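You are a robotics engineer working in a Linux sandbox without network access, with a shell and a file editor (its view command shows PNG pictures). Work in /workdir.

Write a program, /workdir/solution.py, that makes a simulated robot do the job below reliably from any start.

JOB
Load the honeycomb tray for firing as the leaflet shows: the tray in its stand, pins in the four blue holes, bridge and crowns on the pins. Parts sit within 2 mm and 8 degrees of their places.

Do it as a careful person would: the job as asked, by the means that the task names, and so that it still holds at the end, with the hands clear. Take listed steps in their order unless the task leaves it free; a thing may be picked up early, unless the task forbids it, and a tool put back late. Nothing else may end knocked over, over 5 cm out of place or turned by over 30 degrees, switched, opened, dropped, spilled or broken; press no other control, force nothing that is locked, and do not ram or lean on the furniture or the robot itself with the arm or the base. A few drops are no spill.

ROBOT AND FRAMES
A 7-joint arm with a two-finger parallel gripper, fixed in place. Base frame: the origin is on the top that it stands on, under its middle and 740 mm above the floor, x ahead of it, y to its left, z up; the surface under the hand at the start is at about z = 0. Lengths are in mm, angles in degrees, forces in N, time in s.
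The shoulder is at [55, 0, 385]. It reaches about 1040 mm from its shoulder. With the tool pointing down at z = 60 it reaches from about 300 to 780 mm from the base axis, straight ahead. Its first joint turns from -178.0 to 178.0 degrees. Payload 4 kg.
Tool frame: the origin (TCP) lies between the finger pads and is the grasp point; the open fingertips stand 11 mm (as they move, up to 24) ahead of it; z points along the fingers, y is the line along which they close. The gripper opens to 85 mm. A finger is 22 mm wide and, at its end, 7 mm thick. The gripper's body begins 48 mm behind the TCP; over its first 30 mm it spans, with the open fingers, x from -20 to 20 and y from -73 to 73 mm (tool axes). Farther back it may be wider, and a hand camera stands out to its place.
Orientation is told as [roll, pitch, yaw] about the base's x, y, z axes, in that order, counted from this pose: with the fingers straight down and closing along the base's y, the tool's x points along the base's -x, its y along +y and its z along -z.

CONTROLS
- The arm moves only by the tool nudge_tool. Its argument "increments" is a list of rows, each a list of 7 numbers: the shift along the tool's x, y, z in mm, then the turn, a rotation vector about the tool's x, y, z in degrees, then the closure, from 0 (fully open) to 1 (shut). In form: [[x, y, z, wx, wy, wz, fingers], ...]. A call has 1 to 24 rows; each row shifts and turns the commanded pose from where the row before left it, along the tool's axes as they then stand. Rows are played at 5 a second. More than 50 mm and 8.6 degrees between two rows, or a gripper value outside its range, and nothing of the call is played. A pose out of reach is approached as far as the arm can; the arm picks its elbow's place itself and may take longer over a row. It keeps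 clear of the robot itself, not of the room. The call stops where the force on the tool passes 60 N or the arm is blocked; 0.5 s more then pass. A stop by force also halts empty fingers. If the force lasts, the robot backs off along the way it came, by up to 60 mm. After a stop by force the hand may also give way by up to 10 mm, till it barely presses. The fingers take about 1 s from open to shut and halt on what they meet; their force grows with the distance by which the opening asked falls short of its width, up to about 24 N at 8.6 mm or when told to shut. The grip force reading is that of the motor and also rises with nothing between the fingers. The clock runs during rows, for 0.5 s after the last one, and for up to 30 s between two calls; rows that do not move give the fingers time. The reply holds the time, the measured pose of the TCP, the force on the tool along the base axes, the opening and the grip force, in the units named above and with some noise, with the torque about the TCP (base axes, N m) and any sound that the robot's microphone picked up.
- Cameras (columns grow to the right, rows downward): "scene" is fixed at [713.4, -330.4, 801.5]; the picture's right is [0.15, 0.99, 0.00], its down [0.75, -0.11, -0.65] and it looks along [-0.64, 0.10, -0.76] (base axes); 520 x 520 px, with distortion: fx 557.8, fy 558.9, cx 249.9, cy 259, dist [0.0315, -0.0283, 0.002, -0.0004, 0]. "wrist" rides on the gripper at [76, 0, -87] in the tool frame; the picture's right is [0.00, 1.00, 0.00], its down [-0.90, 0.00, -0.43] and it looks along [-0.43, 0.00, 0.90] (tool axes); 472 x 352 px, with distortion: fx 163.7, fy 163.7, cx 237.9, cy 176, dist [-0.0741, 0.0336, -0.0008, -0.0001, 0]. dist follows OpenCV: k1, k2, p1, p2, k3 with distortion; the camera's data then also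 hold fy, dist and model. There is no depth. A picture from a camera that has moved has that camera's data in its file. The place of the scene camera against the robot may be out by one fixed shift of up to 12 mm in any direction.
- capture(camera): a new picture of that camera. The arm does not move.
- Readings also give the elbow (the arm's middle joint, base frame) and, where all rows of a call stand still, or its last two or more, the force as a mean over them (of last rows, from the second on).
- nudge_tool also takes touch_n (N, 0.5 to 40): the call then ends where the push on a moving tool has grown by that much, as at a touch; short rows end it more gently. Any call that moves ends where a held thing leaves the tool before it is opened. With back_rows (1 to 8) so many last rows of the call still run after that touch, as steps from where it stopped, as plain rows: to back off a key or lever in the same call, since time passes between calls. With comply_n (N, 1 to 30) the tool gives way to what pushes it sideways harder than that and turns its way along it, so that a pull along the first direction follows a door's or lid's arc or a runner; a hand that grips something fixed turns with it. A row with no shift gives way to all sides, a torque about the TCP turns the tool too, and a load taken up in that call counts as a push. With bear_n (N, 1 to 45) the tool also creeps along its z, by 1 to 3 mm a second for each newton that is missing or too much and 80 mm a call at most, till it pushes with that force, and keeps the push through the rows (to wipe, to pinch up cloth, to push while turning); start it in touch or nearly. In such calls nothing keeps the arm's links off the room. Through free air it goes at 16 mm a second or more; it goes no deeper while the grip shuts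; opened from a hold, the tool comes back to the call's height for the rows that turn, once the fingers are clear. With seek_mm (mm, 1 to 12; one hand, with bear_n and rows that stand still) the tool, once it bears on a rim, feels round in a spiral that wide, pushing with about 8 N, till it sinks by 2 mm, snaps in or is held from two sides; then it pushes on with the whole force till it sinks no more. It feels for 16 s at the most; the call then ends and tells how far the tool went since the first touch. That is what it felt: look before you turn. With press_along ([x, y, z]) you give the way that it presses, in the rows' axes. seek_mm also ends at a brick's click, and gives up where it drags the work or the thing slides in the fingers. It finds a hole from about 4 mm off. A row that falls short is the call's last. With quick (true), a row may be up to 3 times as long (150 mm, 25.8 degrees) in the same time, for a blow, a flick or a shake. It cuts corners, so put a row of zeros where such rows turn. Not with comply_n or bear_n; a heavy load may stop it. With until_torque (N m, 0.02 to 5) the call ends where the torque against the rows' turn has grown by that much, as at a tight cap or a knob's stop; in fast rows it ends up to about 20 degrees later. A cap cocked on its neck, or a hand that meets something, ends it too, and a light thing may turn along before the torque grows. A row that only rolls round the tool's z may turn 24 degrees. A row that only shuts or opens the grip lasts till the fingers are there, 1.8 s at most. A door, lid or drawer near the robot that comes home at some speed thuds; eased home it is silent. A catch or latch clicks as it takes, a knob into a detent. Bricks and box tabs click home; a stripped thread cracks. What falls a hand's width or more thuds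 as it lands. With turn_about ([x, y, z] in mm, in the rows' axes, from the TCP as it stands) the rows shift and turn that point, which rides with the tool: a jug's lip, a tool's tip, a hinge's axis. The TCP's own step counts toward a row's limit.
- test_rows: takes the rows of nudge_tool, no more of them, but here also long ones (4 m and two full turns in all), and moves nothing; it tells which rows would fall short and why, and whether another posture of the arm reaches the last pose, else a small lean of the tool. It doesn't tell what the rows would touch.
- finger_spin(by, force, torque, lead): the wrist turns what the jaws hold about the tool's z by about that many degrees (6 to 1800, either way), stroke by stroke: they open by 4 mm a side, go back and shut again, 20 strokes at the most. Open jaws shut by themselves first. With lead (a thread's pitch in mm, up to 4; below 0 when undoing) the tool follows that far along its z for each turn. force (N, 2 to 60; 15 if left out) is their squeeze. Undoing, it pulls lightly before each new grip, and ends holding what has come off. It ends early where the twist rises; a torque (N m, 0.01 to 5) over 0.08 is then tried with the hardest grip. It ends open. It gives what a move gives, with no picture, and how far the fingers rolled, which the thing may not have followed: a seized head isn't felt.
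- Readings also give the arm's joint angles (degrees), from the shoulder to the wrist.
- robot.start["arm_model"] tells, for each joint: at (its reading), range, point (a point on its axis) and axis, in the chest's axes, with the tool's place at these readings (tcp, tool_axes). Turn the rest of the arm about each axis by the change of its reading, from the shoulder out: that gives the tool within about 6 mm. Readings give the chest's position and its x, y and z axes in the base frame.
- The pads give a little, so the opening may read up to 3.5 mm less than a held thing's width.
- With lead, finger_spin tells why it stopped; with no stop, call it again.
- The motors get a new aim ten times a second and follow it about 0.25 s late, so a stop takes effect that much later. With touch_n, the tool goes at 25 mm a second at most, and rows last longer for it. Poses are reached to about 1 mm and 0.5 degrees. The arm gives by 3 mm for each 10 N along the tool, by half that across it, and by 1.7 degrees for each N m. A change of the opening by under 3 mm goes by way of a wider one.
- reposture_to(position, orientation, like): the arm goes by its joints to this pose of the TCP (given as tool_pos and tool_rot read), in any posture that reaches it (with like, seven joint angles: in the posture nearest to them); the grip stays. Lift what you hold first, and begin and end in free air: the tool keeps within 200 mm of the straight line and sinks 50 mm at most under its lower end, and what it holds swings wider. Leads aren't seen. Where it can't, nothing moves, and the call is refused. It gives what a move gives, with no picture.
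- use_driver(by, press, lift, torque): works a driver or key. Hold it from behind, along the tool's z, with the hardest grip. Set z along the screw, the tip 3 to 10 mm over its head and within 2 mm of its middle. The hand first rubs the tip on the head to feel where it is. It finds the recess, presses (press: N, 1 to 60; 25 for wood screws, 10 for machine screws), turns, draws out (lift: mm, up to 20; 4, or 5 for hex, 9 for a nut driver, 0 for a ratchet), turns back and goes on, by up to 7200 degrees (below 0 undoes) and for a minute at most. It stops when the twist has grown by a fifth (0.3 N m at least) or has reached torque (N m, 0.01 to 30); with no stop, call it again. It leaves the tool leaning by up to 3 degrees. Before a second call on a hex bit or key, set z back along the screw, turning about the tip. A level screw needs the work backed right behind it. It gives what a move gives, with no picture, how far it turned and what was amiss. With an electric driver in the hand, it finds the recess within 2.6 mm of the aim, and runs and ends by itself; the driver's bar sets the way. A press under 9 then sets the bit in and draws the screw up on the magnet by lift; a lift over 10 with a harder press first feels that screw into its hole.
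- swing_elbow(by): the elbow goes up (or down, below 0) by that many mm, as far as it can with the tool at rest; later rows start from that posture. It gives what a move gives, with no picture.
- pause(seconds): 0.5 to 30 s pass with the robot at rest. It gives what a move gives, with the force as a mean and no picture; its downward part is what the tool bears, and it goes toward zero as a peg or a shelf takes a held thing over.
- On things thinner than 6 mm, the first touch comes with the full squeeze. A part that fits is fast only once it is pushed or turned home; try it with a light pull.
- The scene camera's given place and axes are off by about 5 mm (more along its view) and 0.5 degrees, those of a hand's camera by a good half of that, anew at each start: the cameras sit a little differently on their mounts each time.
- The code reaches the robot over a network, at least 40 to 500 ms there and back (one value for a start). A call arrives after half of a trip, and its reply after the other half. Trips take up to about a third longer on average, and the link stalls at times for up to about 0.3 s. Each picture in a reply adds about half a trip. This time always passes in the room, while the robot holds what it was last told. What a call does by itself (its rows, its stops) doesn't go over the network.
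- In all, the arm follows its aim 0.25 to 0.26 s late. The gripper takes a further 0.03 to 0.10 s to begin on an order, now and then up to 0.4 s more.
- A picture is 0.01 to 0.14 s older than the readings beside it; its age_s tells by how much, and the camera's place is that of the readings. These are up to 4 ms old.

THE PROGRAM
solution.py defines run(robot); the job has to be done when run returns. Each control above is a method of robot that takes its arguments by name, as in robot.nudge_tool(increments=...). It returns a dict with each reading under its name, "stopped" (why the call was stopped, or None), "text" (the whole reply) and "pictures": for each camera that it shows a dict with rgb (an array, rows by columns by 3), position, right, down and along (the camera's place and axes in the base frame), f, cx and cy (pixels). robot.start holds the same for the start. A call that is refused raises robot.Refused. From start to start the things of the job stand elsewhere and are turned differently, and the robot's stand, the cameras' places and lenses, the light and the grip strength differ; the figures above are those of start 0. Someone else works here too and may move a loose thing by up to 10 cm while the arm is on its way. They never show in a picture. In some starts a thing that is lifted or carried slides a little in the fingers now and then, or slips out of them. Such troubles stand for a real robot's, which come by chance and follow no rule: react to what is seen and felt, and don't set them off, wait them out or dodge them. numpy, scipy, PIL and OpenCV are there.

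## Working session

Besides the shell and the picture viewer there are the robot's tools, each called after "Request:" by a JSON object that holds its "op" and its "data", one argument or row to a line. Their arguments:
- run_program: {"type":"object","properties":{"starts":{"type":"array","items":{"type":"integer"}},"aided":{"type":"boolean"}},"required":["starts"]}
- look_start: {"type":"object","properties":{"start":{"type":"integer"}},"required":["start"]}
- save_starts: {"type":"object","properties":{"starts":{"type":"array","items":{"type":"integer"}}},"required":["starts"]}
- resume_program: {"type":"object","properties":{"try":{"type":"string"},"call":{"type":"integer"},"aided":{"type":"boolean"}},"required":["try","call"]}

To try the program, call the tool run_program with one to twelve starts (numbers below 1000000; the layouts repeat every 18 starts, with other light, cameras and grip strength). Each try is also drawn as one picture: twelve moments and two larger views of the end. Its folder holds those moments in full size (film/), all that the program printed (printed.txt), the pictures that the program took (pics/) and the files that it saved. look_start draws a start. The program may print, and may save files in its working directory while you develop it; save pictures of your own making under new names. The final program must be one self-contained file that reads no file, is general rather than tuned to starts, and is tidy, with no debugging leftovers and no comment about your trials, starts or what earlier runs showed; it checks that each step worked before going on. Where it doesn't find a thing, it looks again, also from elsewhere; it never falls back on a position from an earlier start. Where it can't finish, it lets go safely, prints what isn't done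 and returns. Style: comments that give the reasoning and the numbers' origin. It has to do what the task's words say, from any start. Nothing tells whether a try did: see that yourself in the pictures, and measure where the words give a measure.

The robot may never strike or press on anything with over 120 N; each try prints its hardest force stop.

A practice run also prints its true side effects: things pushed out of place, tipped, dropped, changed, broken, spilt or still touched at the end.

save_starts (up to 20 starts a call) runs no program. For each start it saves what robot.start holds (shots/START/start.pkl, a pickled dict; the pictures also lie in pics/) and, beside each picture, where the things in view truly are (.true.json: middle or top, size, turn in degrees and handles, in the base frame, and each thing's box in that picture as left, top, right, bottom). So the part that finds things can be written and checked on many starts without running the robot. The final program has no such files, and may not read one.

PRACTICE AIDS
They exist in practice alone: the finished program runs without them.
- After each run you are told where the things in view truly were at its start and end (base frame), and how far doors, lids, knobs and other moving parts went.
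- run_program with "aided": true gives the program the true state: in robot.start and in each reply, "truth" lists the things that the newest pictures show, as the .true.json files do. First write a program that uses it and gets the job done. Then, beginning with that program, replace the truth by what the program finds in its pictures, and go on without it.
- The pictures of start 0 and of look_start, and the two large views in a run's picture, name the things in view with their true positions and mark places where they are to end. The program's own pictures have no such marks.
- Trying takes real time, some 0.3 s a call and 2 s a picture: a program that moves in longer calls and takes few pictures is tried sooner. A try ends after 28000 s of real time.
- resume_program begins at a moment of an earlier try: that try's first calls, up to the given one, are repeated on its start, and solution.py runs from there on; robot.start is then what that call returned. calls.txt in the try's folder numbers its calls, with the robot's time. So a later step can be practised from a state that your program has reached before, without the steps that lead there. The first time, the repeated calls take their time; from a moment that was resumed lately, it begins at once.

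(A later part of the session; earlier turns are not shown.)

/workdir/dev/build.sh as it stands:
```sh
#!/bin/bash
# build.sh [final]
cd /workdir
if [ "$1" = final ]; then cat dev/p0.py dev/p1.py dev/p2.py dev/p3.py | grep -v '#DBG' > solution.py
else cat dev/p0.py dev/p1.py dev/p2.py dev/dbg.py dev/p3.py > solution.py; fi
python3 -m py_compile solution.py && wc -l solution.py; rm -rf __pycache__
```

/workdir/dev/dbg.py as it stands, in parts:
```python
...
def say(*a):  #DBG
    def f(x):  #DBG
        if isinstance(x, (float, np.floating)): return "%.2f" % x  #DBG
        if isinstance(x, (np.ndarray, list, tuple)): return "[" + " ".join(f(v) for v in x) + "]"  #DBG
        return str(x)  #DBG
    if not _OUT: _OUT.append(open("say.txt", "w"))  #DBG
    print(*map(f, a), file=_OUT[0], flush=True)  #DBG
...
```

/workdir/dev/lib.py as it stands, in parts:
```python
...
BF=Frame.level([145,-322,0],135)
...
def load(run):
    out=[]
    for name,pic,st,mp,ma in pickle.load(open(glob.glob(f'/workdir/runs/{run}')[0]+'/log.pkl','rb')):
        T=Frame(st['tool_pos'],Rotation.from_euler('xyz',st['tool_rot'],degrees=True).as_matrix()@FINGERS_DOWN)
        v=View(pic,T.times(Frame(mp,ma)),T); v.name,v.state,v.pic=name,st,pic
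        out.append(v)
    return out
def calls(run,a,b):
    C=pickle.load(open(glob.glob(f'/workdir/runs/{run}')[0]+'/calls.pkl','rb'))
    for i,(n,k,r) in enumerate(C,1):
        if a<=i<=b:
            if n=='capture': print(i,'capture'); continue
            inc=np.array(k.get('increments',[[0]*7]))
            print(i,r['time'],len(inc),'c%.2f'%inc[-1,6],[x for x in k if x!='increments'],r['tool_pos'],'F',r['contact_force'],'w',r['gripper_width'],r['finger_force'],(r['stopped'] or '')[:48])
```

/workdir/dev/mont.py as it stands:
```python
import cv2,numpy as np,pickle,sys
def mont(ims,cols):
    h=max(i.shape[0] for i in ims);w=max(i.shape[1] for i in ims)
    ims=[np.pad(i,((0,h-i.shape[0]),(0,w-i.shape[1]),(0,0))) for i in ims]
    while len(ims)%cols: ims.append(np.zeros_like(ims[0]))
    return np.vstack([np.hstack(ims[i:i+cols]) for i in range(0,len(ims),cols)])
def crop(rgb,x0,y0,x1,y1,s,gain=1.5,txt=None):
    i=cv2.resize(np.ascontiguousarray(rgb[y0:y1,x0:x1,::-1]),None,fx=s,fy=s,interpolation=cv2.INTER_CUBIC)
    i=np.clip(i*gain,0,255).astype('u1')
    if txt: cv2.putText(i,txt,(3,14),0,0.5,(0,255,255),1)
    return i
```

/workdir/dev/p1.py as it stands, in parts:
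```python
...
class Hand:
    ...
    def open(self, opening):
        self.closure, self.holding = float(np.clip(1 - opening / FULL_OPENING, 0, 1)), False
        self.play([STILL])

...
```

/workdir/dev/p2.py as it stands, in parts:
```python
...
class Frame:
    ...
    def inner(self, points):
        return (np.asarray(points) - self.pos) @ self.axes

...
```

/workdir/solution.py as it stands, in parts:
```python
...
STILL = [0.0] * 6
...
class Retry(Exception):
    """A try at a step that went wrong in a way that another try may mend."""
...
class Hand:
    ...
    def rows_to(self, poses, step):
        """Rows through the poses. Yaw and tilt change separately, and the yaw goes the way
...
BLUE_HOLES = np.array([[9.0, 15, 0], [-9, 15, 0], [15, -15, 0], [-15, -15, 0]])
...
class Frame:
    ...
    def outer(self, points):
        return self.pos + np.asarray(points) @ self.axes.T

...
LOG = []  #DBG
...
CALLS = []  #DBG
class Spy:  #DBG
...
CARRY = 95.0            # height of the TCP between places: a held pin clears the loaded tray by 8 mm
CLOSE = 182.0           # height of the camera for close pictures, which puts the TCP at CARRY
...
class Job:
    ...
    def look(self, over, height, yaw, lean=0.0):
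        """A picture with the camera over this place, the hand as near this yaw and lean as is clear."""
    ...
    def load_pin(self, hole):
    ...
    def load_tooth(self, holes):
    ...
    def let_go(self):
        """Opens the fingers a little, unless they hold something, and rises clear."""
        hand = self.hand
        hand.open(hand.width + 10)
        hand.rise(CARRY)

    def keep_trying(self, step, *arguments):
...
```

Request:
{"op": "run_program", "data": {
  "starts": [20,21,22,23,24,25,26,27,28,29,30,31],
  "aided": true
}}

```text
start 20: the program ran to its end; ended at 308 s after 225 calls; force stops 0; side effects: none; picture: runs/015_start20/film.png
truly, at the start (base frame, mm): honeycomb tray middle [212.0, -525.0, 10.0], turned 37.0 degrees; firing pin middle [226.0, -453.0, 20.0], turned -45.0 degrees; firing pin middle [204.0, -430.0, 20.0], turned -45.0 degrees; firing pin middle [181.0, -407.0, 20.0], turned -45.0 degrees; firing pin middle [249.0, -475.0, 20.0], turned -45.0 degrees; unglazed crown middle [57.0, -283.0, 19.0], turned 135.0 degrees; unglazed crown middle [28.0, -254.0, 19.0], turned 135.0 degrees; porcelain bridge middle [85.0, -226.0, 19.0], turned 135.0 degrees; steel tray stand middle [145.0, -322.0, 16.0], turned 135.0 degrees; firing board middle [145.0, -322.0, 10.0], turned 135.0 degrees; leaflet middle [-74.0, -487.0, 133.0], turned 135.0 degrees; folded teal shirt middle [470.0, -652.0, 29.0], turned 136.0 degrees
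truly, at the end (base frame, mm): honeycomb tray middle [145.0, -322.0, 29.0], turned 135.0 degrees; firing pin middle [140.0, -339.0, 40.0], turned -45.0 degrees; firing pin middle [145.0, -301.0, 40.0], turned -45.0 degrees; firing pin middle [166.0, -322.0, 40.0], turned -45.0 degrees; unglazed crown middle [145.0, -301.0, 51.0], turned 135.0 degrees; unglazed crown middle [166.0, -322.0, 51.0], turned 135.0 degrees; porcelain bridge middle [134.0, -333.0, 51.0], turned 136.0 degrees; steel tray stand middle [145.0, -322.0, 16.0], turned 135.0 degrees; firing board middle [145.0, -322.0, 10.0], turned 135.0 degrees; leaflet middle [-74.0, -487.0, 133.0], turned 135.0 degrees

start 21: the program ran to its end; ended at 311 s after 217 calls; force stops 0; side effects: none; picture: runs/015_start21/film.png
truly, at the start (base frame, mm): honeycomb tray middle [315.0, -431.0, 13.0], turned -8.0 degrees; firing pin middle [226.0, -453.0, 20.0], turned -45.0 degrees; firing pin middle [204.0, -430.0, 20.0], turned -45.0 degrees; firing pin middle [181.0, -407.0, 20.0], turned -45.0 degrees; firing pin middle [249.0, -475.0, 20.0], turned -45.0 degrees; unglazed crown middle [57.0, -283.0, 19.0], turned 135.0 degrees; unglazed crown middle [28.0, -254.0, 19.0], turned 135.0 degrees; porcelain bridge middle [85.0, -226.0, 19.0], turned 135.0 degrees; steel tray stand middle [145.0, -322.0, 16.0], turned 135.0 degrees; firing board middle [145.0, -322.0, 10.0], turned 135.0 degrees
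truly, at the end (base frame, mm): honeycomb tray middle [145.0, -322.0, 29.0], turned 135.0 degrees; unglazed crown middle [146.0, -300.0, 51.0], turned 136.0 degrees; unglazed crown middle [167.0, -322.0, 51.0], turned 136.0 degrees; porcelain bridge middle [135.0, -332.0, 51.0], turned 136.0 degrees; steel tray stand middle [145.0, -322.0, 16.0], turned 135.0 degrees; firing board middle [145.0, -322.0, 10.0], turned 135.0 degrees; leaflet middle [-117.0, -452.0, 133.0], turned 127.0 degrees

start 22: the program ran to its end; ended at 344 s after 236 calls; force stops 0; side effects: none; picture: runs/015_start22/film.png
truly, at the start (base frame, mm): honeycomb tray middle [199.0, -198.0, 7.0], turned -11.0 degrees; firing pin middle [204.0, -430.0, 20.0], turned -45.0 degrees; firing pin middle [181.0, -407.0, 20.0], turned -45.0 degrees; unglazed crown middle [57.0, -283.0, 19.0], turned 135.0 degrees; unglazed crown middle [29.0, -254.0, 19.0], turned 135.0 degrees; porcelain bridge middle [85.0, -226.0, 19.0], turned 135.0 degrees; steel tray stand middle [145.0, -322.0, 16.0], turned 135.0 degrees; firing board middle [145.0, -322.0, 10.0], turned 135.0 degrees; folded teal shirt middle [470.0, -652.0, 29.0], turned 136.0 degrees; folded teal shirt middle [467.0, -659.0, 9.0], turned 134.0 degrees
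truly, at the end (base frame, mm): honeycomb tray middle [145.0, -322.0, 29.0], turned 135.0 degrees; unglazed crown middle [146.0, -301.0, 51.0], turned 135.0 degrees; unglazed crown middle [167.0, -322.0, 51.0], turned 135.0 degrees; porcelain bridge middle [135.0, -333.0, 51.0], turned 136.0 degrees; steel tray stand middle [145.0, -322.0, 16.0], turned 135.0 degrees; firing board middle [145.0, -322.0, 10.0], turned 135.0 degrees; leaflet middle [-48.0, -476.0, 133.0], turned 147.0 degrees
retry: load_tray the tray is not between the fingers

start 23: the program ran to its end; ended at 329 s after 214 calls; force stops 0; side effects: none; picture: runs/015_start23/film.png
truly, at the start (base frame, mm): honeycomb tray middle [26.0, -378.0, 7.0], turned 66.0 degrees; firing pin middle [226.0, -453.0, 20.0], turned -45.0 degrees; firing pin middle [204.0, -430.0, 20.0], turned -45.0 degrees; firing pin middle [181.0, -407.0, 20.0], turned -45.0 degrees; firing pin middle [249.0, -475.0, 20.0], turned -45.0 degrees; unglazed crown middle [57.0, -283.0, 19.0], turned 135.0 degrees; unglazed crown middle [28.0, -254.0, 19.0], turned 135.0 degrees; porcelain bridge middle [85.0, -226.0, 19.0], turned 135.0 degrees; steel tray stand middle [145.0, -322.0, 16.0], turned 135.0 degrees; firing board middle [145.0, -322.0, 10.0], turned 135.0 degrees
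truly, at the end (base frame, mm): honeycomb tray middle [145.0, -322.0, 29.0], turned 135.0 degrees; firing pin middle [145.0, -300.0, 40.0], turned -45.0 degrees; unglazed crown middle [145.0, -300.0, 51.0], turned 135.0 degrees; unglazed crown middle [166.0, -322.0, 51.0], turned 136.0 degrees; porcelain bridge middle [134.0, -332.0, 51.0], turned 137.0 degrees; steel tray stand middle [145.0, -322.0, 16.0], turned 135.0 degrees; firing board middle [145.0, -322.0, 10.0], turned 135.0 degrees; leaflet middle [-63.0, -513.0, 133.0], turned 138.0 degrees

start 24: the program ran to its end; ended at 339 s after 225 calls; force stops 0; side effects: none; picture: runs/015_start24/film.png
truly, at the start (base frame, mm): honeycomb tray middle [121.0, -442.0, 10.0], turned -143.0 degrees; firing pin middle [226.0, -452.0, 20.0], turned -45.0 degrees; firing pin middle [204.0, -430.0, 20.0], turned -45.0 degrees; firing pin middle [181.0, -407.0, 20.0], turned -45.0 degrees; firing pin middle [249.0, -475.0, 20.0], turned -45.0 degrees; unglazed crown middle [57.0, -283.0, 19.0], turned 135.0 degrees; unglazed crown middle [29.0, -254.0, 19.0], turned 135.0 degrees; porcelain bridge middle [85.0, -226.0, 19.0], turned 135.0 degrees; leaflet middle [-65.0, -493.0, 133.0], turned 130.0 degrees; steel tray stand middle [145.0, -322.0, 16.0], turned 135.0 degrees; firing board middle [145.0, -322.0, 10.0], turned 135.0 degrees
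truly, at the end (base frame, mm): honeycomb tray middle [145.0, -322.0, 29.0], turned 135.0 degrees; firing pin middle [141.0, -339.0, 40.0], turned -33.0 degrees; firing pin middle [145.0, -300.0, 40.0], turned -45.0 degrees; unglazed crown middle [145.0, -301.0, 51.0], turned 134.0 degrees; unglazed crown middle [166.0, -322.0, 51.0], turned 135.0 degrees; porcelain bridge middle [134.0, -333.0, 51.0], turned 135.0 degrees; steel tray stand middle [145.0, -322.0, 16.0], turned 135.0 degrees; firing board middle [145.0, -322.0, 10.0], turned 135.0 degrees; leaflet middle [-65.0, -493.0, 133.0], turned 130.0 degrees

start 25: the program ran to its end; ended at 323 s after 237 calls; force stops 0; side effects: none; picture: runs/015_start25/film.png
truly, at the start (base frame, mm): honeycomb tray middle [243.0, -238.0, 7.0], turned -140.0 degrees; firing pin middle [226.0, -452.0, 20.0], turned -45.0 degrees; firing pin middle [204.0, -430.0, 20.0], turned -45.0 degrees; firing pin middle [181.0, -407.0, 20.0], turned -45.0 degrees; firing pin middle [249.0, -475.0, 20.0], turned -45.0 degrees; unglazed crown middle [57.0, -283.0, 19.0], turned 135.0 degrees; unglazed crown middle [29.0, -254.0, 19.0], turned 135.0 degrees; porcelain bridge middle [85.0, -226.0, 19.0], turned 135.0 degrees; steel tray stand middle [145.0, -322.0, 16.0], turned 135.0 degrees; firing board middle [145.0, -322.0, 10.0], turned 135.0 degrees
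truly, at the end (base frame, mm): honeycomb tray middle [145.0, -322.0, 29.0], turned 135.0 degrees; unglazed crown middle [146.0, -301.0, 51.0], turned 134.0 degrees; unglazed crown middle [167.0, -321.0, 51.0], turned 135.0 degrees; porcelain bridge middle [135.0, -332.0, 51.0], turned 135.0 degrees; steel tray stand middle [145.0, -322.0, 16.0], turned 135.0 degrees; firing board middle [145.0, -322.0, 10.0], turned 135.0 degrees; leaflet middle [-47.0, -490.0, 133.0], turned 125.0 degrees

start 26: the program ran to its end; ended at 283 s after 216 calls; force stops 0; side effects: none; picture: runs/015_start26/film.png
truly, at the start (base frame, mm): honeycomb tray middle [325.0, -423.0, 13.0], turned 128.0 degrees; firing pin middle [226.0, -452.0, 20.0], turned -45.0 degrees; firing pin middle [204.0, -430.0, 20.0], turned -45.0 degrees; firing pin middle [181.0, -407.0, 20.0], turned -45.0 degrees; firing pin middle [249.0, -475.0, 20.0], turned -45.0 degrees; unglazed crown middle [57.0, -283.0, 19.0], turned 135.0 degrees; unglazed crown middle [29.0, -254.0, 19.0], turned 135.0 degrees; porcelain bridge middle [85.0, -226.0, 19.0], turned 135.0 degrees; leaflet middle [9.0, -524.0, 133.0], turned 129.0 degrees; steel tray stand middle [145.0, -322.0, 16.0], turned 135.0 degrees; firing board middle [145.0, -322.0, 10.0], turned 135.0 degrees
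truly, at the end (base frame, mm): honeycomb tray middle [145.0, -322.0, 29.0], turned 135.0 degrees; unglazed crown middle [146.0, -301.0, 51.0], turned 135.0 degrees; unglazed crown middle [167.0, -322.0, 51.0], turned 135.0 degrees; porcelain bridge middle [135.0, -333.0, 51.0], turned 136.0 degrees; steel tray stand middle [145.0, -322.0, 16.0], turned 135.0 degrees; firing board middle [145.0, -322.0, 10.0], turned 135.0 degrees; leaflet middle [9.0, -524.0, 133.0], turned 129.0 degrees

start 27: the program ran to its end; ended at 334 s after 209 calls; force stops 0; side effects: none; picture: runs/015_start27/film.png
truly, at the start (base frame, mm): honeycomb tray middle [263.0, -420.0, 13.0], turned -51.0 degrees; firing pin middle [226.0, -452.0, 20.0], turned -45.0 degrees; firing pin middle [204.0, -430.0, 20.0], turned -45.0 degrees; firing pin middle [181.0, -407.0, 20.0], turned -45.0 degrees; firing pin middle [249.0, -475.0, 20.0], turned -45.0 degrees; unglazed crown middle [57.0, -283.0, 19.0], turned 135.0 degrees; unglazed crown middle [29.0, -254.0, 19.0], turned 135.0 degrees; porcelain bridge middle [85.0, -226.0, 19.0], turned 135.0 degrees; leaflet middle [-87.0, -471.0, 133.0], turned 145.0 degrees; steel tray stand middle [145.0, -322.0, 16.0], turned 135.0 degrees; firing board middle [145.0, -322.0, 10.0], turned 135.0 degrees
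truly, at the end (base frame, mm): honeycomb tray middle [145.0, -322.0, 29.0], turned 135.0 degrees; firing pin middle [145.0, -301.0, 40.0], turned -45.0 degrees; firing pin middle [129.0, -326.0, 40.0], turned -45.0 degrees; firing pin middle [142.0, -339.0, 40.0], turned -45.0 degrees; firing pin middle [166.0, -322.0, 40.0], turned -45.0 degrees; unglazed crown middle [167.0, -322.0, 51.0], turned 133.0 degrees; unglazed crown middle [146.0, -300.0, 51.0], turned 134.0 degrees; porcelain bridge middle [135.0, -332.0, 51.0], turned 136.0 degrees; steel tray stand middle [145.0, -322.0, 16.0], turned 135.0 degrees; firing board middle [145.0, -322.0, 10.0], turned 135.0 degrees; leaflet middle [-87.0, -471.0, 133.0], turned 145.0 degrees

start 28: the program ran to its end; ended at 346 s after 227 calls; force stops 0; side effects: none; picture: runs/015_start28/film.png
truly, at the start (base frame, mm): honeycomb tray middle [325.0, -257.0, 7.0], turned -12.0 degrees; firing pin middle [226.0, -453.0, 20.0], turned -45.0 degrees; firing pin middle [204.0, -430.0, 20.0], turned -45.0 degrees; firing pin middle [181.0, -407.0, 20.0], turned -45.0 degrees; firing pin middle [249.0, -475.0, 20.0], turned -45.0 degrees; unglazed crown middle [57.0, -283.0, 19.0], turned 135.0 degrees; unglazed crown middle [28.0, -254.0, 19.0], turned 135.0 degrees; porcelain bridge middle [85.0, -226.0, 19.0], turned 135.0 degrees; steel tray stand middle [145.0, -322.0, 16.0], turned 135.0 degrees; firing board middle [145.0, -322.0, 10.0], turned 135.0 degrees; leaflet middle [-58.0, -527.0, 133.0], turned 134.0 degrees; folded teal shirt middle [470.0, -652.0, 29.0], turned 136.0 degrees; folded teal shirt middle [467.0, -659.0, 9.0], turned 134.0 degrees
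truly, at the end (base frame, mm): honeycomb tray middle [145.0, -321.0, 29.0], turned 135.0 degrees; unglazed crown middle [145.0, -300.0, 51.0], turned 134.0 degrees; unglazed crown middle [166.0, -321.0, 51.0], turned 133.0 degrees; porcelain bridge middle [135.0, -332.0, 51.0], turned 137.0 degrees; steel tray stand middle [145.0, -322.0, 16.0], turned 135.0 degrees; firing board middle [145.0, -322.0, 10.0], turned 135.0 degrees; leaflet middle [-58.0, -527.0, 133.0], turned 134.0 degrees
retry: load_pin it slipped out of the fingers

start 29: the program ran to its end; ended at 367 s after 207 calls; force stops 0; side effects: none; picture: runs/015_start29/film.png
truly, at the start (base frame, mm): honeycomb tray middle [182.0, -480.0, 11.0], turned 63.0 degrees; firing pin middle [226.0, -452.0, 20.0], turned -45.0 degrees; firing pin middle [204.0, -430.0, 20.0], turned -45.0 degrees; firing pin middle [181.0, -407.0, 20.0], turned -45.0 degrees; firing pin middle [249.0, -475.0, 20.0], turned -45.0 degrees; unglazed crown middle [57.0, -283.0, 19.0], turned 135.0 degrees; unglazed crown middle [29.0, -254.0, 19.0], turned 135.0 degrees; porcelain bridge middle [85.0, -226.0, 19.0], turned 135.0 degrees; leaflet middle [-90.0, -453.0, 133.0], turned 128.0 degrees
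truly, at the end (base frame, mm): honeycomb tray middle [145.0, -321.0, 29.0], turned 135.0 degrees; unglazed crown middle [146.0, -300.0, 51.0], turned 133.0 degrees; unglazed crown middle [167.0, -322.0, 51.0], turned 135.0 degrees; porcelain bridge middle [135.0, -332.0, 51.0], turned 136.0 degrees; steel tray stand middle [145.0, -322.0, 16.0], turned 135.0 degrees; firing board middle [145.0, -322.0, 10.0], turned 135.0 degrees; leaflet middle [-90.0, -453.0, 133.0], turned 128.0 degrees

start 30: the program ran to its end; ended at 343 s after 210 calls; force stops 0; side effects: none; picture: runs/015_start30/film.png
truly, at the start (base frame, mm): honeycomb tray middle [315.0, -470.0, 10.0], turned 30.0 degrees; firing pin middle [226.0, -452.0, 20.0], turned -45.0 degrees; firing pin middle [204.0, -430.0, 20.0], turned -45.0 degrees; firing pin middle [181.0, -407.0, 20.0], turned -45.0 degrees; unglazed crown middle [57.0, -283.0, 19.0], turned 135.0 degrees; unglazed crown middle [29.0, -254.0, 19.0], turned 135.0 degrees; porcelain bridge middle [85.0, -226.0, 19.0], turned 135.0 degrees; steel tray stand middle [145.0, -322.0, 16.0], turned 135.0 degrees; firing board middle [145.0, -322.0, 10.0], turned 135.0 degrees; leaflet middle [-115.0, -450.0, 133.0], turned 144.0 degrees
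truly, at the end (base frame, mm): honeycomb tray middle [145.0, -322.0, 29.0], turned 135.0 degrees; unglazed crown middle [146.0, -301.0, 51.0], turned 137.0 degrees; unglazed crown middle [166.0, -322.0, 51.0], turned 137.0 degrees; porcelain bridge middle [135.0, -333.0, 51.0], turned 136.0 degrees; steel tray stand middle [145.0, -322.0, 16.0], turned 135.0 degrees; firing board middle [145.0, -322.0, 10.0], turned 135.0 degrees; leaflet middle [-115.0, -450.0, 133.0], turned 144.0 degrees

start 31: the program ran to its end; ended at 280 s after 208 calls; force stops 0; side effects: none; picture: runs/015_start31/film.png
truly, at the start (base frame, mm): honeycomb tray middle [314.0, -361.0, 11.0], turned -176.0 degrees; firing pin middle [226.0, -453.0, 20.0], turned -45.0 degrees; firing pin middle [204.0, -430.0, 20.0], turned -45.0 degrees; firing pin middle [181.0, -407.0, 20.0], turned -45.0 degrees; firing pin middle [249.0, -475.0, 20.0], turned -45.0 degrees; unglazed crown middle [57.0, -283.0, 19.0], turned 135.0 degrees; unglazed crown middle [28.0, -254.0, 19.0], turned 135.0 degrees; porcelain bridge middle [85.0, -226.0, 19.0], turned 135.0 degrees; leaflet middle [-86.0, -459.0, 133.0], turned 128.0 degrees; steel tray stand middle [145.0, -322.0, 16.0], turned 135.0 degrees; firing board middle [145.0, -322.0, 10.0], turned 135.0 degrees
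truly, at the end (base frame, mm): honeycomb tray middle [145.0, -322.0, 29.0], turned 135.0 degrees; firing pin middle [146.0, -300.0, 40.0], turned -45.0 degrees; firing pin middle [166.0, -322.0, 40.0], turned -45.0 degrees; unglazed crown middle [166.0, -322.0, 51.0], turned 135.0 degrees; unglazed crown middle [146.0, -300.0, 51.0], turned 134.0 degrees; porcelain bridge middle [135.0, -332.0, 51.0], turned 137.0 degrees; steel tray stand middle [145.0, -322.0, 16.0], turned 135.0 degrees; firing board middle [145.0, -322.0, 10.0], turned 135.0 degrees; leaflet middle [-86.0, -459.0, 133.0], turned 128.0 degrees
```

```bash
cd /workdir; grep -n -B4 -A8 "RETRY" runs/015_start22/say.txt | cut -c1-170; echo ----; grep -n -B4 -A10 "RETRY" runs/015_start28/say.txt | cut -c1-170; echo; grep -h "^down" runs/015_*/say.txt | awk '{print $5}' | tr -d ']' | sort -n | tr '\n' ' '; echo; grep -H "seek\|  !" runs/015_*/say.txt | cut -c1-200; grep -H "in hand" runs/015_*/say.txt
```

```text
11-seated? [50.25 -125.64 -22.50] 146.44
12-pins [226.38 -452.00 32.00] [181.51 -406.70 32.00] [203.97 -429.19 32.00] [249.16 -474.58 32.00] teeth [[84.91 -226.00 18.50] 27.61] [[56.51 -283.26 18.50] 10.06] [[28
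13-grasp [0 -8] 7.30
14-   mount [5] [76.96 0.74 -85.79] [-0.06 -0.12 -0.06] tray [198.84 -197.49 12.18] -11.51 [-0.26 -0.25 0.00]
15:RETRY the tray is not between the fingers [200.80 -198.30 23.60] [48.01 -126.93 23.60]
16-   mount [5 1] [76.96 0.74 -85.79] [-0.06 -0.12 -0.06] tray [252.75 -241.01 12.69] -10.98 [0.00 -0.04 0.00]
17-   mount [5 2] [77.00 0.47 -85.69] [-0.09 -0.02 0.01] tray [252.69 -240.73 11.81] -10.88 [0.84 -0.73 0.00]
18-   mount [5 3] [76.85 0.38 -85.79] [-0.05 0.00 0.01] tray [252.58 -240.72 12.16] -10.89 [0.86 -0.29 0.00]
19-   mount [5 4] [76.87 0.45 -85.98] [-0.06 -0.01 -0.01] tray [252.59 -240.67 12.38] -10.91 [-0.24 -0.31 0.00]
20-   pocket [[145.04 -321.63 24.70] 134.95 [0.81 1.00 -0.27 0.08]]
21-   pocket [[145.34 -321.89 24.70] 134.96 [0.79 0.91 -0.25 0.14]]
22-seated? [-18.49 -133.30 -22.62] 145.86
23-grasp [0 0] 9.70
----
29-over [0.29 0.12 2.55]
30-down True [-0.01 0.12 -7.35] [0.10 0.50 0.40] 4.80
31-pin [-86.22 34.71 32.00]
32-gripped 5.00 23.40 [0.81 0.06 33.19] -0.36 [-0.70 0.00 0.90]
33:RETRY it slipped out of the fingers [181.10 -407.40 94.90] [-85.91 34.86 94.90]
34-pin [-85.65 34.11 32.00]
35-gripped 4.70 23.60 [-0.20 -0.27 33.40] -0.16 [-0.30 -1.80 -0.90]
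36-over [-0.42 0.11 3.05]
37-down True [-0.52 0.41 -7.65] [0.00 -0.50 0.80] 4.70
38-pin [-181.84 34.65 32.00]
39-gripped 5.10 23.50 [-0.28 0.49 34.30] 0.74 [0.30 -0.70 0.10]
40-over [-0.29 0.65 3.15]
41-down True [-0.39 0.55 -7.35] [0.30 -0.30 0.70] 5.00
42-tooth [110.49 -25.12 18.50] -44.78 27.25 9.77
43-gripped 10.00 17.80 [-0.09 0.13 21.95] 0.79 [-0.80 -1.00 0.80]

-8.67 -8.57 -8.47 -8.41 -8.40 -8.32 -8.24 -8.20 -8.18 -8.16 -8.11 -8.05 -8.04 -8.00 -7.96 -7.95 -7.94 -7.91 -7.80 -7.76 -7.76 -7.75 -7.67 -7.67 -7.67 -7.66 -7.65 -7.65 -7.64 -7.53 -7.46 -7.46 -7.42 -7.42 -7.42 -7.37 -7.37 -7.37 -7.35 -7.35 -7.33 -7.33 -7.31 -7.23 -7.15 -7.12 -7.03 -6.98 -6.93 -6.83 -6.80 -6.65 -6.58 -6.55 -6.51 -6.47 -6.40 -6.34 -6.31 -6.30 -6.17 -6.14 -6.08 -6.02 -5.96 -5.95 -5.92 -5.87 -5.87 -5.77 -5.77 -5.73 -5.63 -5.59 -5.53 -5.46 -5.46 -5.45 -5.43 -5.26 -1.26 -0.95 -0.13 1.54 
runs/015_start24/say.txt:  ! 171  the tool went since the first touch: [-2.0, 1.4, 0.2]
runs/015_start24/say.txt:seek [-2.11 0.61 -6.18] [1.20 0.30 2.00]
runs/015_start25/say.txt:  ! 208  the tool went since the first touch: [1.9, -1.7, 0.0]
runs/015_start25/say.txt:seek [1.99 -2.49 -5.73] [-0.60 1.10 4.30]
runs/015_start29/say.txt:  ! 181  the tool went since the first touch: [1.2, -1.0, -3.0]
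runs/015_start29/say.txt:seek [1.42 -0.68 -1.66] [1.00 -0.10 3.20]
runs/015_start30/say.txt:  ! 183 stopped in row 3: it sank and bears again, or is held from two sides the tool went since the first touch: [1.8, -1.7, -5.3]
runs/015_start30/say.txt:seek [2.37 -3.06 -6.25] [-1.10 0.50 0.70]
runs/015_start20/say.txt:in hand [-0.39 0.49 12.49] [-0.16 0.00 12.07]
runs/015_start21/say.txt:in hand [-0.50 0.52 9.96] [-0.17 -0.26 9.75]
runs/015_start22/say.txt:in hand [0.76 0.52 11.16] [0.43 -0.10 11.17]
runs/015_start23/say.txt:in hand [0.44 -0.18 10.29] [0.78 0.20 9.43]
runs/015_start24/say.txt:in hand [-0.47 -0.96 10.25] [-0.44 -0.13 10.29]
runs/015_start25/say.txt:in hand [0.55 -1.01 9.00] [0.65 0.19 8.35]
runs/015_start26/say.txt:in hand [-0.97 0.33 11.31] [-0.46 -0.02 10.83]
runs/015_start27/say.txt:in hand [-0.38 -0.23 9.51] [-0.31 0.26 9.29]
runs/015_start28/say.txt:in hand [0.38 -0.21 9.16] [0.17 0.16 8.59]
runs/015_start29/say.txt:in hand [1.39 -1.38 9.80] [1.52 -0.09 9.46]
runs/015_start30/say.txt:in hand [0.82 0.42 9.84] [-0.02 0.02 9.91]
runs/015_start31/say.txt:in hand [0.40 0.48 8.00] [0.56 0.24 10.58]
```

View /workdir/runs/015_start28/film.png

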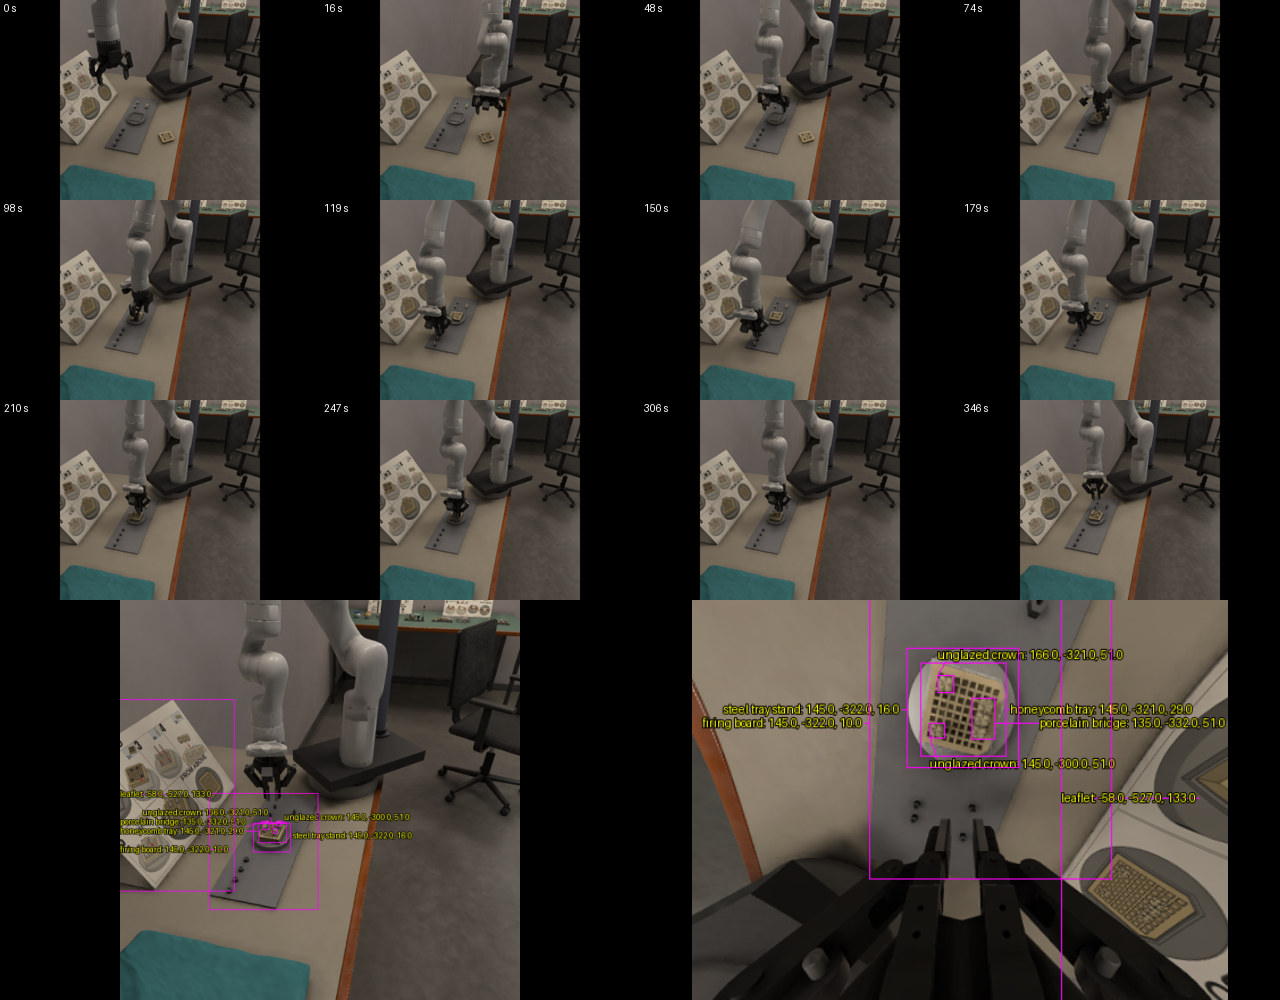

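```bash
cd /workdir; cat > dev/t_bias.py <<'E'
exec(open('/workdir/dev/lib.py').read())
import re
rows=[]
for f in sorted(glob.glob('/workdir/runs/'+sys.argv[1]+'/say.txt')):
    L=open(f).read().split('\n')
    num=lambda l:[float(x) for x in re.findall(r'-?\d+\.\d+',l)]
    tray=[num(l) for l in L if l.startswith('   mount')][-1][6:9]
    o=BF.inner(tray)
    pins=np.array([num(l)[:2] for l in L if l.startswith('pin ')])-o[:2]
    teeth=np.array([num(l)[:2] for l in L if l.startswith('tooth ')])-o[:2]
    pr=pins-np.c_[np.round((pins[:,0]+86)/32)*32-86,np.full(len(pins),35)]
    tr=teeth-np.array([min([[110,-25],[90,35],[130,35]],key=lambda q:np.linalg.norm(q-t)) for t in teeth])
    downs=[num(l)[2] for l in L if l.startswith('down')]
    print(f[14:26],o,'pins',pr.mean(0),pr.std(0),'teeth',tr.ravel(),np.array(downs[-3:]))
    rows.append(tr[:3])
print(np.mean(rows,0),np.std(rows,0))
E
python3 dev/t_bias.py '015_*'
```

```text
015_start20/ [ 0.33  0.05 35.22] pins [-0.07 -0.44] [0.26 0.12] teeth [ 0.25 -0.23  0.02 -0.31 -0.21 -0.14] [-6.65 -6.31 -6.51]
015_start21/ [-0.02 -0.66 34.43] pins [0.15 0.24] [0.16 0.12] teeth [0.53 0.24 0.41 0.4  0.39 0.47] [-5.46 -5.73 -5.53]
015_start22/ [-0.1  -0.68 34.57] pins [0.35 0.07] [0.07 0.12] teeth [ 0.58  0.38 -0.01  0.23  0.1   0.36] [-5.46 -5.96 -5.77]
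015_start23/ [ 0.57 -0.08 35.48] pins [-0.16 -0.37] [0.26 0.05] teeth [ 0.06 -0.07 -0.19  0.   -0.14 -0.2 ] [-6.8  -6.98 -7.37]
015_start24/ [ 0.35 -0.13 34.84] pins [-0.11 -0.5 ] [0.24 0.07] teeth [ 0.24 -0.33 -0.06 -0.12 -0.06 -0.17] [-1.26 -6.14 -6.34]
015_start25/ [ 0.2  -0.91 34.03] pins [-0.04  0.29] [0.12 0.16] teeth [ 0.58  0.39 -0.44  0.71 -0.21  0.78] [-5.26 -0.13 -5.43]
015_start26/ [-0.18 -0.57 35.1 ] pins [ 0.34 -0.04] [0.14 0.19] teeth [0.64 0.17 0.2  0.17 0.23 0.38] [-6.47 -6.4  -6.58]
015_start27/ [ 0.21 -0.69 34.47] pins [ 0.14 -0.05] [0.22 0.09] teeth [ 0.63  0.21  0.09  0.34 -0.13  0.59] [-5.77 -5.87 -5.87]
015_start28/ [ 0.13 -0.45 34.25] pins [ 0.08 -0.05] [0.25 0.29] teeth [ 0.36  0.33 -0.3   0.12  0.09  0.14] [-5.59 -5.45 -5.95]
015_start29/ [ 0.04 -0.62 34.86] pins [ 0.02 -0.11] [0.2  0.13] teeth [ 0.63  0.17  0.15 -0.09  0.33  0.03] [-6.08  1.54 -6.17]
015_start30/ [ 0.26 -0.13 34.95] pins [-0.16 -0.4 ] [0.05 0.14] teeth [ 0.08 -0.01 -0.21 -0.02 -0.26  0.  ] [-6.3  -0.95 -6.55]
015_start31/ [ 0.22 -0.62 34.42] pins [0.07 0.25] [0.05 0.05] teeth [ 0.4   0.62 -0.2   0.36  0.16  0.14] [-6.02 -5.63 -5.92]
[[ 0.41  0.16]
 [-0.05  0.15]
 [ 0.02  0.2 ]] [[0.21 0.26]
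 [0.23 0.27]
 [0.21 0.3 ]]
```

```bash
cd /workdir; cat > dev/x_drop.py <<'E'


# practice experiment: let go of parts on the way, to see how they land
RNG = np.random.default_rng()
def drop_put(self, in_hand, target, axes, depth):
    hand = self.hand
    goal = target - axes @ in_hand
    rows = hand.rows_to([(np.array([*goal[:2], CARRY]), axes)], 30.0)
    k = RNG.integers(0, len(rows) + 1)
    opened = float(1 - (hand.width + 2.5) / 85)
    inc = [[float(v) for v in r] + [hand.closure if i < k else opened] for i, r in enumerate([STILL] + rows + [STILL] * 3)]
    hand.state = self.robot.nudge_tool(increments=inc[:24])
    hand.closure, hand.holding = opened, False
    say("dropped at", k, len(rows))
    raise Retry("dropped")

def run(robot):
    robot = Spy(robot)
    job = Job(robot)
    try:
        job.keep_trying(job.find_board); job.keep_trying(job.load_tray)
        mode = RNG.integers(0, 3)
        if mode:
            for hole in BLUE_HOLES: job.keep_trying(job.load_pin, hole)
        Job.put = drop_put
        for n in range(3 if mode else 4):
            try:
                if mode:
                    job.load_tooth([BLUE_HOLES[:2], BLUE_HOLES[2:3], BLUE_HOLES[3:]][n])
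                else:
                    job.load_pin(BLUE_HOLES[n])
            except Retry:
                job.let_go()
                if mode: job.teeth.remove([t for t in job.teeth if t.is_bridge == (n == 0)][0])
                else: job.pins.pop(0)
        seen = {}
        def survey():
            for along in (130, 60, 0, -70, -140, -200):
                job.look(job.board.outer([along, 0, 0]), CLOSE, job.board.yaw)
            job.look(job.board.outer([-60, 0, 0]), 350, job.board.yaw)
        survey()
        things = []
        for c in CALLS[-14:]:
            for t in c[2].get("truth") or []:
                t = t if isinstance(t, dict) else None
                if t and ("pin" in t["name"] or "crown" in t["name"] or "bridge" in t["name"]) and all(np.linalg.norm(np.subtract(t["centre"], o["centre"])) > 2 for o in things):
                    things.append(t)
        def close(t):
            say("THING", t["name"], BF.inner(t["centre"]), t["yaw"], t["tilt"], t["size"], t["foot_top_z"])
            if t["centre"][2] < 36 or t["tilt"] > 10:
                job.look(np.array(t["centre"]), CLOSE - 25, job.board.yaw)
        for t in things: close(t)
    except Exception as e:
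        import traceback; say(traceback.format_exc()); print("EXC", repr(e))
    finally:
        pickle.dump(LOG, open("log.pkl", "wb")); pickle.dump(CALLS, open("calls.pkl", "wb"))
E
python3 - <<'E'
import pickle
C=pickle.load(open('/workdir/runs/015_start28/calls.pkl','rb'))
print(type(C[-1][2]['truth']), str(C[-1][2]['truth'])[:600])
E
dev/build.sh; cat dev/x_drop.py >> solution.py
```

```text
<class 'list'> [{'name': 'honeycomb tray', 'centre': [145.0, -321.0, 29.0], 'size': [56.0, 56.0, 13.0], 'yaw': 135.0, 'tilt': 0, 'foot_top_z': [22.0, 35.0]}, {'name': 'firing pin', 'centre': [141.0, -338.0, 40.0], 'size': [5.0, 5.0, 25.0], 'yaw': -45.0, 'tilt': 0, 'foot_top_z': [27.0, 52.0]}, {'name': 'firing pin', 'centre': [128.0, -326.0, 40.0], 'size': [5.0, 5.0, 25.0], 'yaw': -45.0, 'tilt': 0, 'foot_top_z': [27.0, 52.0]}, {'name': 'firing pin', 'centre': [145.0, -300.0, 40.0], 'size': [5.0, 5.0, 25.0], 'yaw': -41.0, 'tilt': 0, 'foot_top_z': [27.0, 52.0]}, {'name': 'firing pin', 'centre': [166.0, -321.0, 
1061 solution.py
```

Request:
{"op": "run_program", "data": {
  "starts": [32,33,34,35,36,37,38,39],
  "aided": true
}}

```text
start 32: the program ran to its end; ended at 72 s after 35 calls; force stops 0; side effects: none; picture: runs/016_start32/film.png
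truly, at the start (base frame, mm): honeycomb tray middle [322.0, -315.0, 7.0], turned 106.0 degrees; firing pin middle [226.0, -453.0, 20.0], turned -45.0 degrees; firing pin middle [204.0, -430.0, 20.0], turned -45.0 degrees; firing pin middle [181.0, -407.0, 20.0], turned -45.0 degrees; firing pin middle [249.0, -475.0, 20.0], turned -45.0 degrees; steel tray stand middle [145.0, -322.0, 16.0], turned 135.0 degrees; firing board middle [145.0, -322.0, 10.0], turned 135.0 degrees; folded teal shirt middle [470.0, -652.0, 29.0], turned 136.0 degrees; folded teal shirt middle [467.0, -659.0, 9.0], turned 134.0 degrees
truly, at the end (base frame, mm): honeycomb tray middle [322.0, -315.0, 7.0], turned 106.0 degrees; firing pin middle [226.0, -453.0, 20.0], turned -45.0 degrees; firing pin middle [204.0, -430.0, 20.0], turned -45.0 degrees; firing pin middle [181.0, -407.0, 20.0], turned -45.0 degrees; firing pin middle [249.0, -475.0, 20.0], turned -45.0 degrees; unglazed crown middle [57.0, -283.0, 19.0], turned 135.0 degrees; unglazed crown middle [28.0, -254.0, 19.0], turned 135.0 degrees; porcelain bridge middle [85.0, -226.0, 19.0], turned 135.0 degrees; steel tray stand middle [145.0, -322.0, 16.0], turned 135.0 degrees; firing board middle [145.0, -322.0, 10.0], turned 135.0 degrees; leaflet middle [-20.0, -547.0, 133.0], turned 134.0 degrees; folded teal shirt middle [470.0, -652.0, 29.0], turned 136.0 degrees; folded teal shirt middle [467.0, -659.0, 9.0], turned 134.0 degrees
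EXC Trouble("the stand's pocket was not found")

start 33: the program ran to its end; ended at 320 s after 211 calls; force stops 0; side effects: none; picture: runs/016_start33/film.png
truly, at the start (base frame, mm): honeycomb tray middle [147.0, -450.0, 11.0], turned -134.0 degrees; firing pin middle [226.0, -452.0, 20.0], turned -45.0 degrees; firing pin middle [204.0, -430.0, 20.0], turned -45.0 degrees; firing pin middle [181.0, -407.0, 20.0], turned -45.0 degrees; firing pin middle [249.0, -475.0, 20.0], turned -45.0 degrees; unglazed crown middle [57.0, -283.0, 19.0], turned 135.0 degrees; unglazed crown middle [29.0, -254.0, 19.0], turned 135.0 degrees; porcelain bridge middle [85.0, -226.0, 19.0], turned 135.0 degrees
truly, at the end (base frame, mm): honeycomb tray middle [145.0, -322.0, 29.0], turned 135.0 degrees; firing pin middle [141.0, -339.0, 40.0], turned -45.0 degrees; firing pin middle [129.0, -326.0, 40.0], turned -45.0 degrees; firing pin middle [145.0, -301.0, 40.0], turned -45.0 degrees; firing pin middle [167.0, -322.0, 40.0], turned -45.0 degrees; unglazed crown middle [155.0, -315.0, 40.0], turned 134.0 degrees; unglazed crown middle [114.0, -259.0, 11.0], turned -157.0 degrees; porcelain bridge middle [126.0, -307.0, 39.0], turned 139.0 degrees; steel tray stand middle [145.0, -322.0, 16.0], turned 135.0 degrees; firing board middle [145.0, -322.0, 10.0], turned 135.0 degrees; leaflet middle [2.0, -530.0, 133.0], turned 134.0 degrees

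start 34: the program ran to its end; ended at 309 s after 210 calls; force stops 0; side effects: none; picture: runs/016_start34/film.png
truly, at the start (base frame, mm): honeycomb tray middle [314.0, -420.0, 13.0], turned -74.0 degrees; firing pin middle [226.0, -452.0, 20.0], turned -45.0 degrees; firing pin middle [204.0, -430.0, 20.0], turned -45.0 degrees; firing pin middle [181.0, -407.0, 20.0], turned -45.0 degrees; firing pin middle [249.0, -475.0, 20.0], turned -45.0 degrees; unglazed crown middle [57.0, -283.0, 19.0], turned 135.0 degrees; unglazed crown middle [29.0, -254.0, 19.0], turned 135.0 degrees; porcelain bridge middle [85.0, -226.0, 19.0], turned 135.0 degrees
truly, at the end (base frame, mm): honeycomb tray middle [145.0, -322.0, 29.0], turned 135.0 degrees; firing pin middle [141.0, -338.0, 40.0], turned -46.0 degrees; firing pin middle [128.0, -326.0, 40.0], turned -45.0 degrees; firing pin middle [145.0, -301.0, 40.0], turned -45.0 degrees; firing pin middle [166.0, -322.0, 40.0], turned -45.0 degrees; unglazed crown middle [57.0, -301.0, 10.0], turned -19.0 degrees; unglazed crown middle [133.0, -304.0, 39.0], turned 113.0 degrees; porcelain bridge middle [99.0, -251.0, 11.0], turned 137.0 degrees; steel tray stand middle [145.0, -322.0, 16.0], turned 135.0 degrees; firing board middle [145.0, -322.0, 10.0], turned 135.0 degrees; leaflet middle [-50.0, -523.0, 133.0], turned 141.0 degrees

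start 35: the program ran to its end; ended at 199 s after 141 calls; force stops 0; side effects: none; picture: runs/016_start35/film.png
truly, at the start (base frame, mm): honeycomb tray middle [327.0, -456.0, 10.0], turned -51.0 degrees; firing pin middle [181.0, -407.0, 20.0], turned -45.0 degrees; firing pin middle [249.0, -475.0, 20.0], turned -45.0 degrees; unglazed crown middle [57.0, -283.0, 19.0], turned 135.0 degrees; unglazed crown middle [29.0, -254.0, 19.0], turned 135.0 degrees; porcelain bridge middle [85.0, -226.0, 19.0], turned 135.0 degrees; leaflet middle [-49.0, -489.0, 133.0], turned 127.0 degrees; steel tray stand middle [145.0, -322.0, 16.0], turned 135.0 degrees; firing board middle [145.0, -322.0, 10.0], turned 135.0 degrees
truly, at the end (base frame, mm): honeycomb tray middle [146.0, -322.0, 29.0], turned 135.0 degrees; firing pin middle [226.0, -452.0, 20.0], turned -52.0 degrees; firing pin middle [172.0, -387.0, 8.0], turned 11.0 degrees; firing pin middle [173.0, -199.0, 3.0], turned -42.0 degrees; firing pin middle [196.0, -374.0, 8.0], turned 27.0 degrees; unglazed crown middle [57.0, -283.0, 19.0], turned 135.0 degrees; unglazed crown middle [29.0, -254.0, 19.0], turned 135.0 degrees; porcelain bridge middle [85.0, -226.0, 19.0], turned 135.0 degrees; steel tray stand middle [145.0, -322.0, 16.0], turned 135.0 degrees; firing board middle [145.0, -322.0, 10.0], turned 135.0 degrees; leaflet middle [-49.0, -489.0, 133.0], turned 127.0 degrees; folded teal shirt middle [470.0, -652.0, 29.0], turned 136.0 degrees; folded teal shirt middle [467.0, -659.0, 9.0], turned 134.0 degrees

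start 36: the program ran to its end; ended at 292 s after 217 calls; force stops 0; side effects: none; picture: runs/016_start36/film.png
truly, at the start (base frame, mm): honeycomb tray middle [226.0, -206.0, 7.0], turned -5.0 degrees; firing pin middle [226.0, -452.0, 20.0], turned -45.0 degrees; firing pin middle [204.0, -430.0, 20.0], turned -45.0 degrees; firing pin middle [181.0, -407.0, 20.0], turned -45.0 degrees; firing pin middle [249.0, -475.0, 20.0], turned -45.0 degrees; unglazed crown middle [57.0, -283.0, 19.0], turned 135.0 degrees; unglazed crown middle [29.0, -254.0, 19.0], turned 135.0 degrees; porcelain bridge middle [85.0, -226.0, 19.0], turned 135.0 degrees; folded teal shirt middle [470.0, -652.0, 29.0], turned 136.0 degrees; folded teal shirt middle [467.0, -659.0, 9.0], turned 134.0 degrees; steel tray stand middle [145.0, -322.0, 16.0], turned 135.0 degrees; firing board middle [145.0, -322.0, 10.0], turned 135.0 degrees
truly, at the end (base frame, mm): honeycomb tray middle [145.0, -322.0, 29.0], turned 135.0 degrees; firing pin middle [141.0, -339.0, 40.0], turned -45.0 degrees; firing pin middle [128.0, -326.0, 40.0], turned -45.0 degrees; firing pin middle [145.0, -301.0, 40.0], turned -45.0 degrees; firing pin middle [166.0, -322.0, 40.0], turned -45.0 degrees; unglazed crown middle [105.0, -292.0, 11.0], turned 136.0 degrees; unglazed crown middle [119.0, -278.0, 10.0], turned 21.0 degrees; porcelain bridge middle [62.0, -248.0, 11.0], turned 137.0 degrees; steel tray stand middle [145.0, -322.0, 16.0], turned 135.0 degrees; firing board middle [145.0, -322.0, 10.0], turned 135.0 degrees; leaflet middle [-29.0, -507.0, 133.0], turned 133.0 degrees

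start 37: the program ran to its end; ended at 316 s after 205 calls; force stops 0; side effects: none; picture: runs/016_start37/film.png
truly, at the start (base frame, mm): honeycomb tray middle [358.0, -341.0, 7.0], turned -13.0 degrees; firing pin middle [226.0, -453.0, 20.0], turned -45.0 degrees; firing pin middle [204.0, -430.0, 20.0], turned -45.0 degrees; firing pin middle [181.0, -407.0, 20.0], turned -45.0 degrees; firing pin middle [249.0, -475.0, 20.0], turned -45.0 degrees; unglazed crown middle [57.0, -283.0, 19.0], turned 135.0 degrees; unglazed crown middle [28.0, -254.0, 19.0], turned 135.0 degrees; porcelain bridge middle [85.0, -226.0, 19.0], turned 135.0 degrees; steel tray stand middle [145.0, -322.0, 16.0], turned 135.0 degrees; firing board middle [145.0, -322.0, 10.0], turned 135.0 degrees; leaflet middle [-139.0, -420.0, 133.0], turned 141.0 degrees
truly, at the end (base frame, mm): honeycomb tray middle [145.0, -321.0, 29.0], turned 135.0 degrees; firing pin middle [140.0, -338.0, 40.0], turned -45.0 degrees; firing pin middle [128.0, -325.0, 40.0], turned -45.0 degrees; firing pin middle [145.0, -300.0, 40.0], turned -45.0 degrees; firing pin middle [166.0, -322.0, 40.0], turned -46.0 degrees; unglazed crown middle [131.0, -217.0, 10.0], turned -9.0 degrees; unglazed crown middle [72.0, -279.0, 10.0], turned 70.0 degrees; porcelain bridge middle [83.0, -227.0, 22.0], turned 125.0 degrees; steel tray stand middle [145.0, -322.0, 16.0], turned 135.0 degrees; firing board middle [145.0, -322.0, 10.0], turned 135.0 degrees; leaflet middle [-139.0, -420.0, 133.0], turned 141.0 degrees

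start 38: the program ran to its end; ended at 318 s after 212 calls; force stops 0; side effects: none; picture: runs/016_start38/film.png
truly, at the start (base frame, mm): honeycomb tray middle [212.0, -525.0, 10.0], turned 37.0 degrees; firing pin middle [226.0, -452.0, 20.0], turned -45.0 degrees; firing pin middle [204.0, -430.0, 20.0], turned -45.0 degrees; firing pin middle [181.0, -407.0, 20.0], turned -45.0 degrees; firing pin middle [249.0, -475.0, 20.0], turned -45.0 degrees; unglazed crown middle [57.0, -283.0, 19.0], turned 135.0 degrees; unglazed crown middle [29.0, -254.0, 19.0], turned 135.0 degrees; porcelain bridge middle [85.0, -226.0, 19.0], turned 135.0 degrees
truly, at the end (base frame, mm): honeycomb tray middle [145.0, -322.0, 29.0], turned 135.0 degrees; firing pin middle [145.0, -301.0, 40.0], turned -45.0 degrees; firing pin middle [141.0, -339.0, 40.0], turned -45.0 degrees; firing pin middle [129.0, -326.0, 40.0], turned -45.0 degrees; firing pin middle [166.0, -322.0, 40.0], turned -45.0 degrees; unglazed crown middle [69.0, -275.0, 10.0], turned -85.0 degrees; unglazed crown middle [46.0, -236.0, 11.0], turned -100.0 degrees; porcelain bridge middle [71.0, -264.0, 11.0], turned 134.0 degrees; steel tray stand middle [145.0, -322.0, 16.0], turned 135.0 degrees; firing board middle [145.0, -322.0, 10.0], turned 135.0 degrees; leaflet middle [-74.0, -487.0, 133.0], turned 135.0 degrees

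start 39: the program ran to its end; ended at 196 s after 135 calls; force stops 0; side effects: none; picture: runs/016_start39/film.png
truly, at the start (base frame, mm): honeycomb tray middle [315.0, -431.0, 13.0], turned -8.0 degrees; firing pin middle [226.0, -453.0, 20.0], turned -45.0 degrees; firing pin middle [204.0, -430.0, 20.0], turned -45.0 degrees; firing pin middle [181.0, -407.0, 20.0], turned -45.0 degrees; firing pin middle [249.0, -475.0, 20.0], turned -45.0 degrees; unglazed crown middle [57.0, -283.0, 19.0], turned 135.0 degrees; unglazed crown middle [28.0, -254.0, 19.0], turned 135.0 degrees; porcelain bridge middle [85.0, -226.0, 19.0], turned 135.0 degrees; steel tray stand middle [145.0, -322.0, 16.0], turned 135.0 degrees; firing board middle [145.0, -322.0, 10.0], turned 135.0 degrees; folded teal shirt middle [470.0, -652.0, 29.0], turned 136.0 degrees; folded teal shirt middle [467.0, -659.0, 9.0], turned 134.0 degrees; leaflet middle [-117.0, -452.0, 133.0], turned 127.0 degrees
truly, at the end (base frame, mm): honeycomb tray middle [145.0, -322.0, 29.0], turned 135.0 degrees; firing pin middle [213.0, -398.0, 8.0], turned -148.0 degrees; firing pin middle [152.0, -373.0, 8.0], turned -83.0 degrees; firing pin middle [148.0, -309.0, 37.0], turned -155.0 degrees; firing pin middle [249.0, -475.0, 20.0], turned -46.0 degrees; unglazed crown middle [57.0, -283.0, 19.0], turned 135.0 degrees; unglazed crown middle [28.0, -254.0, 19.0], turned 135.0 degrees; porcelain bridge middle [85.0, -226.0, 19.0], turned 135.0 degrees; steel tray stand middle [145.0, -322.0, 16.0], turned 135.0 degrees; firing board middle [145.0, -322.0, 10.0], turned 135.0 degrees; leaflet middle [-117.0, -452.0, 133.0], turned 127.0 degrees
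```

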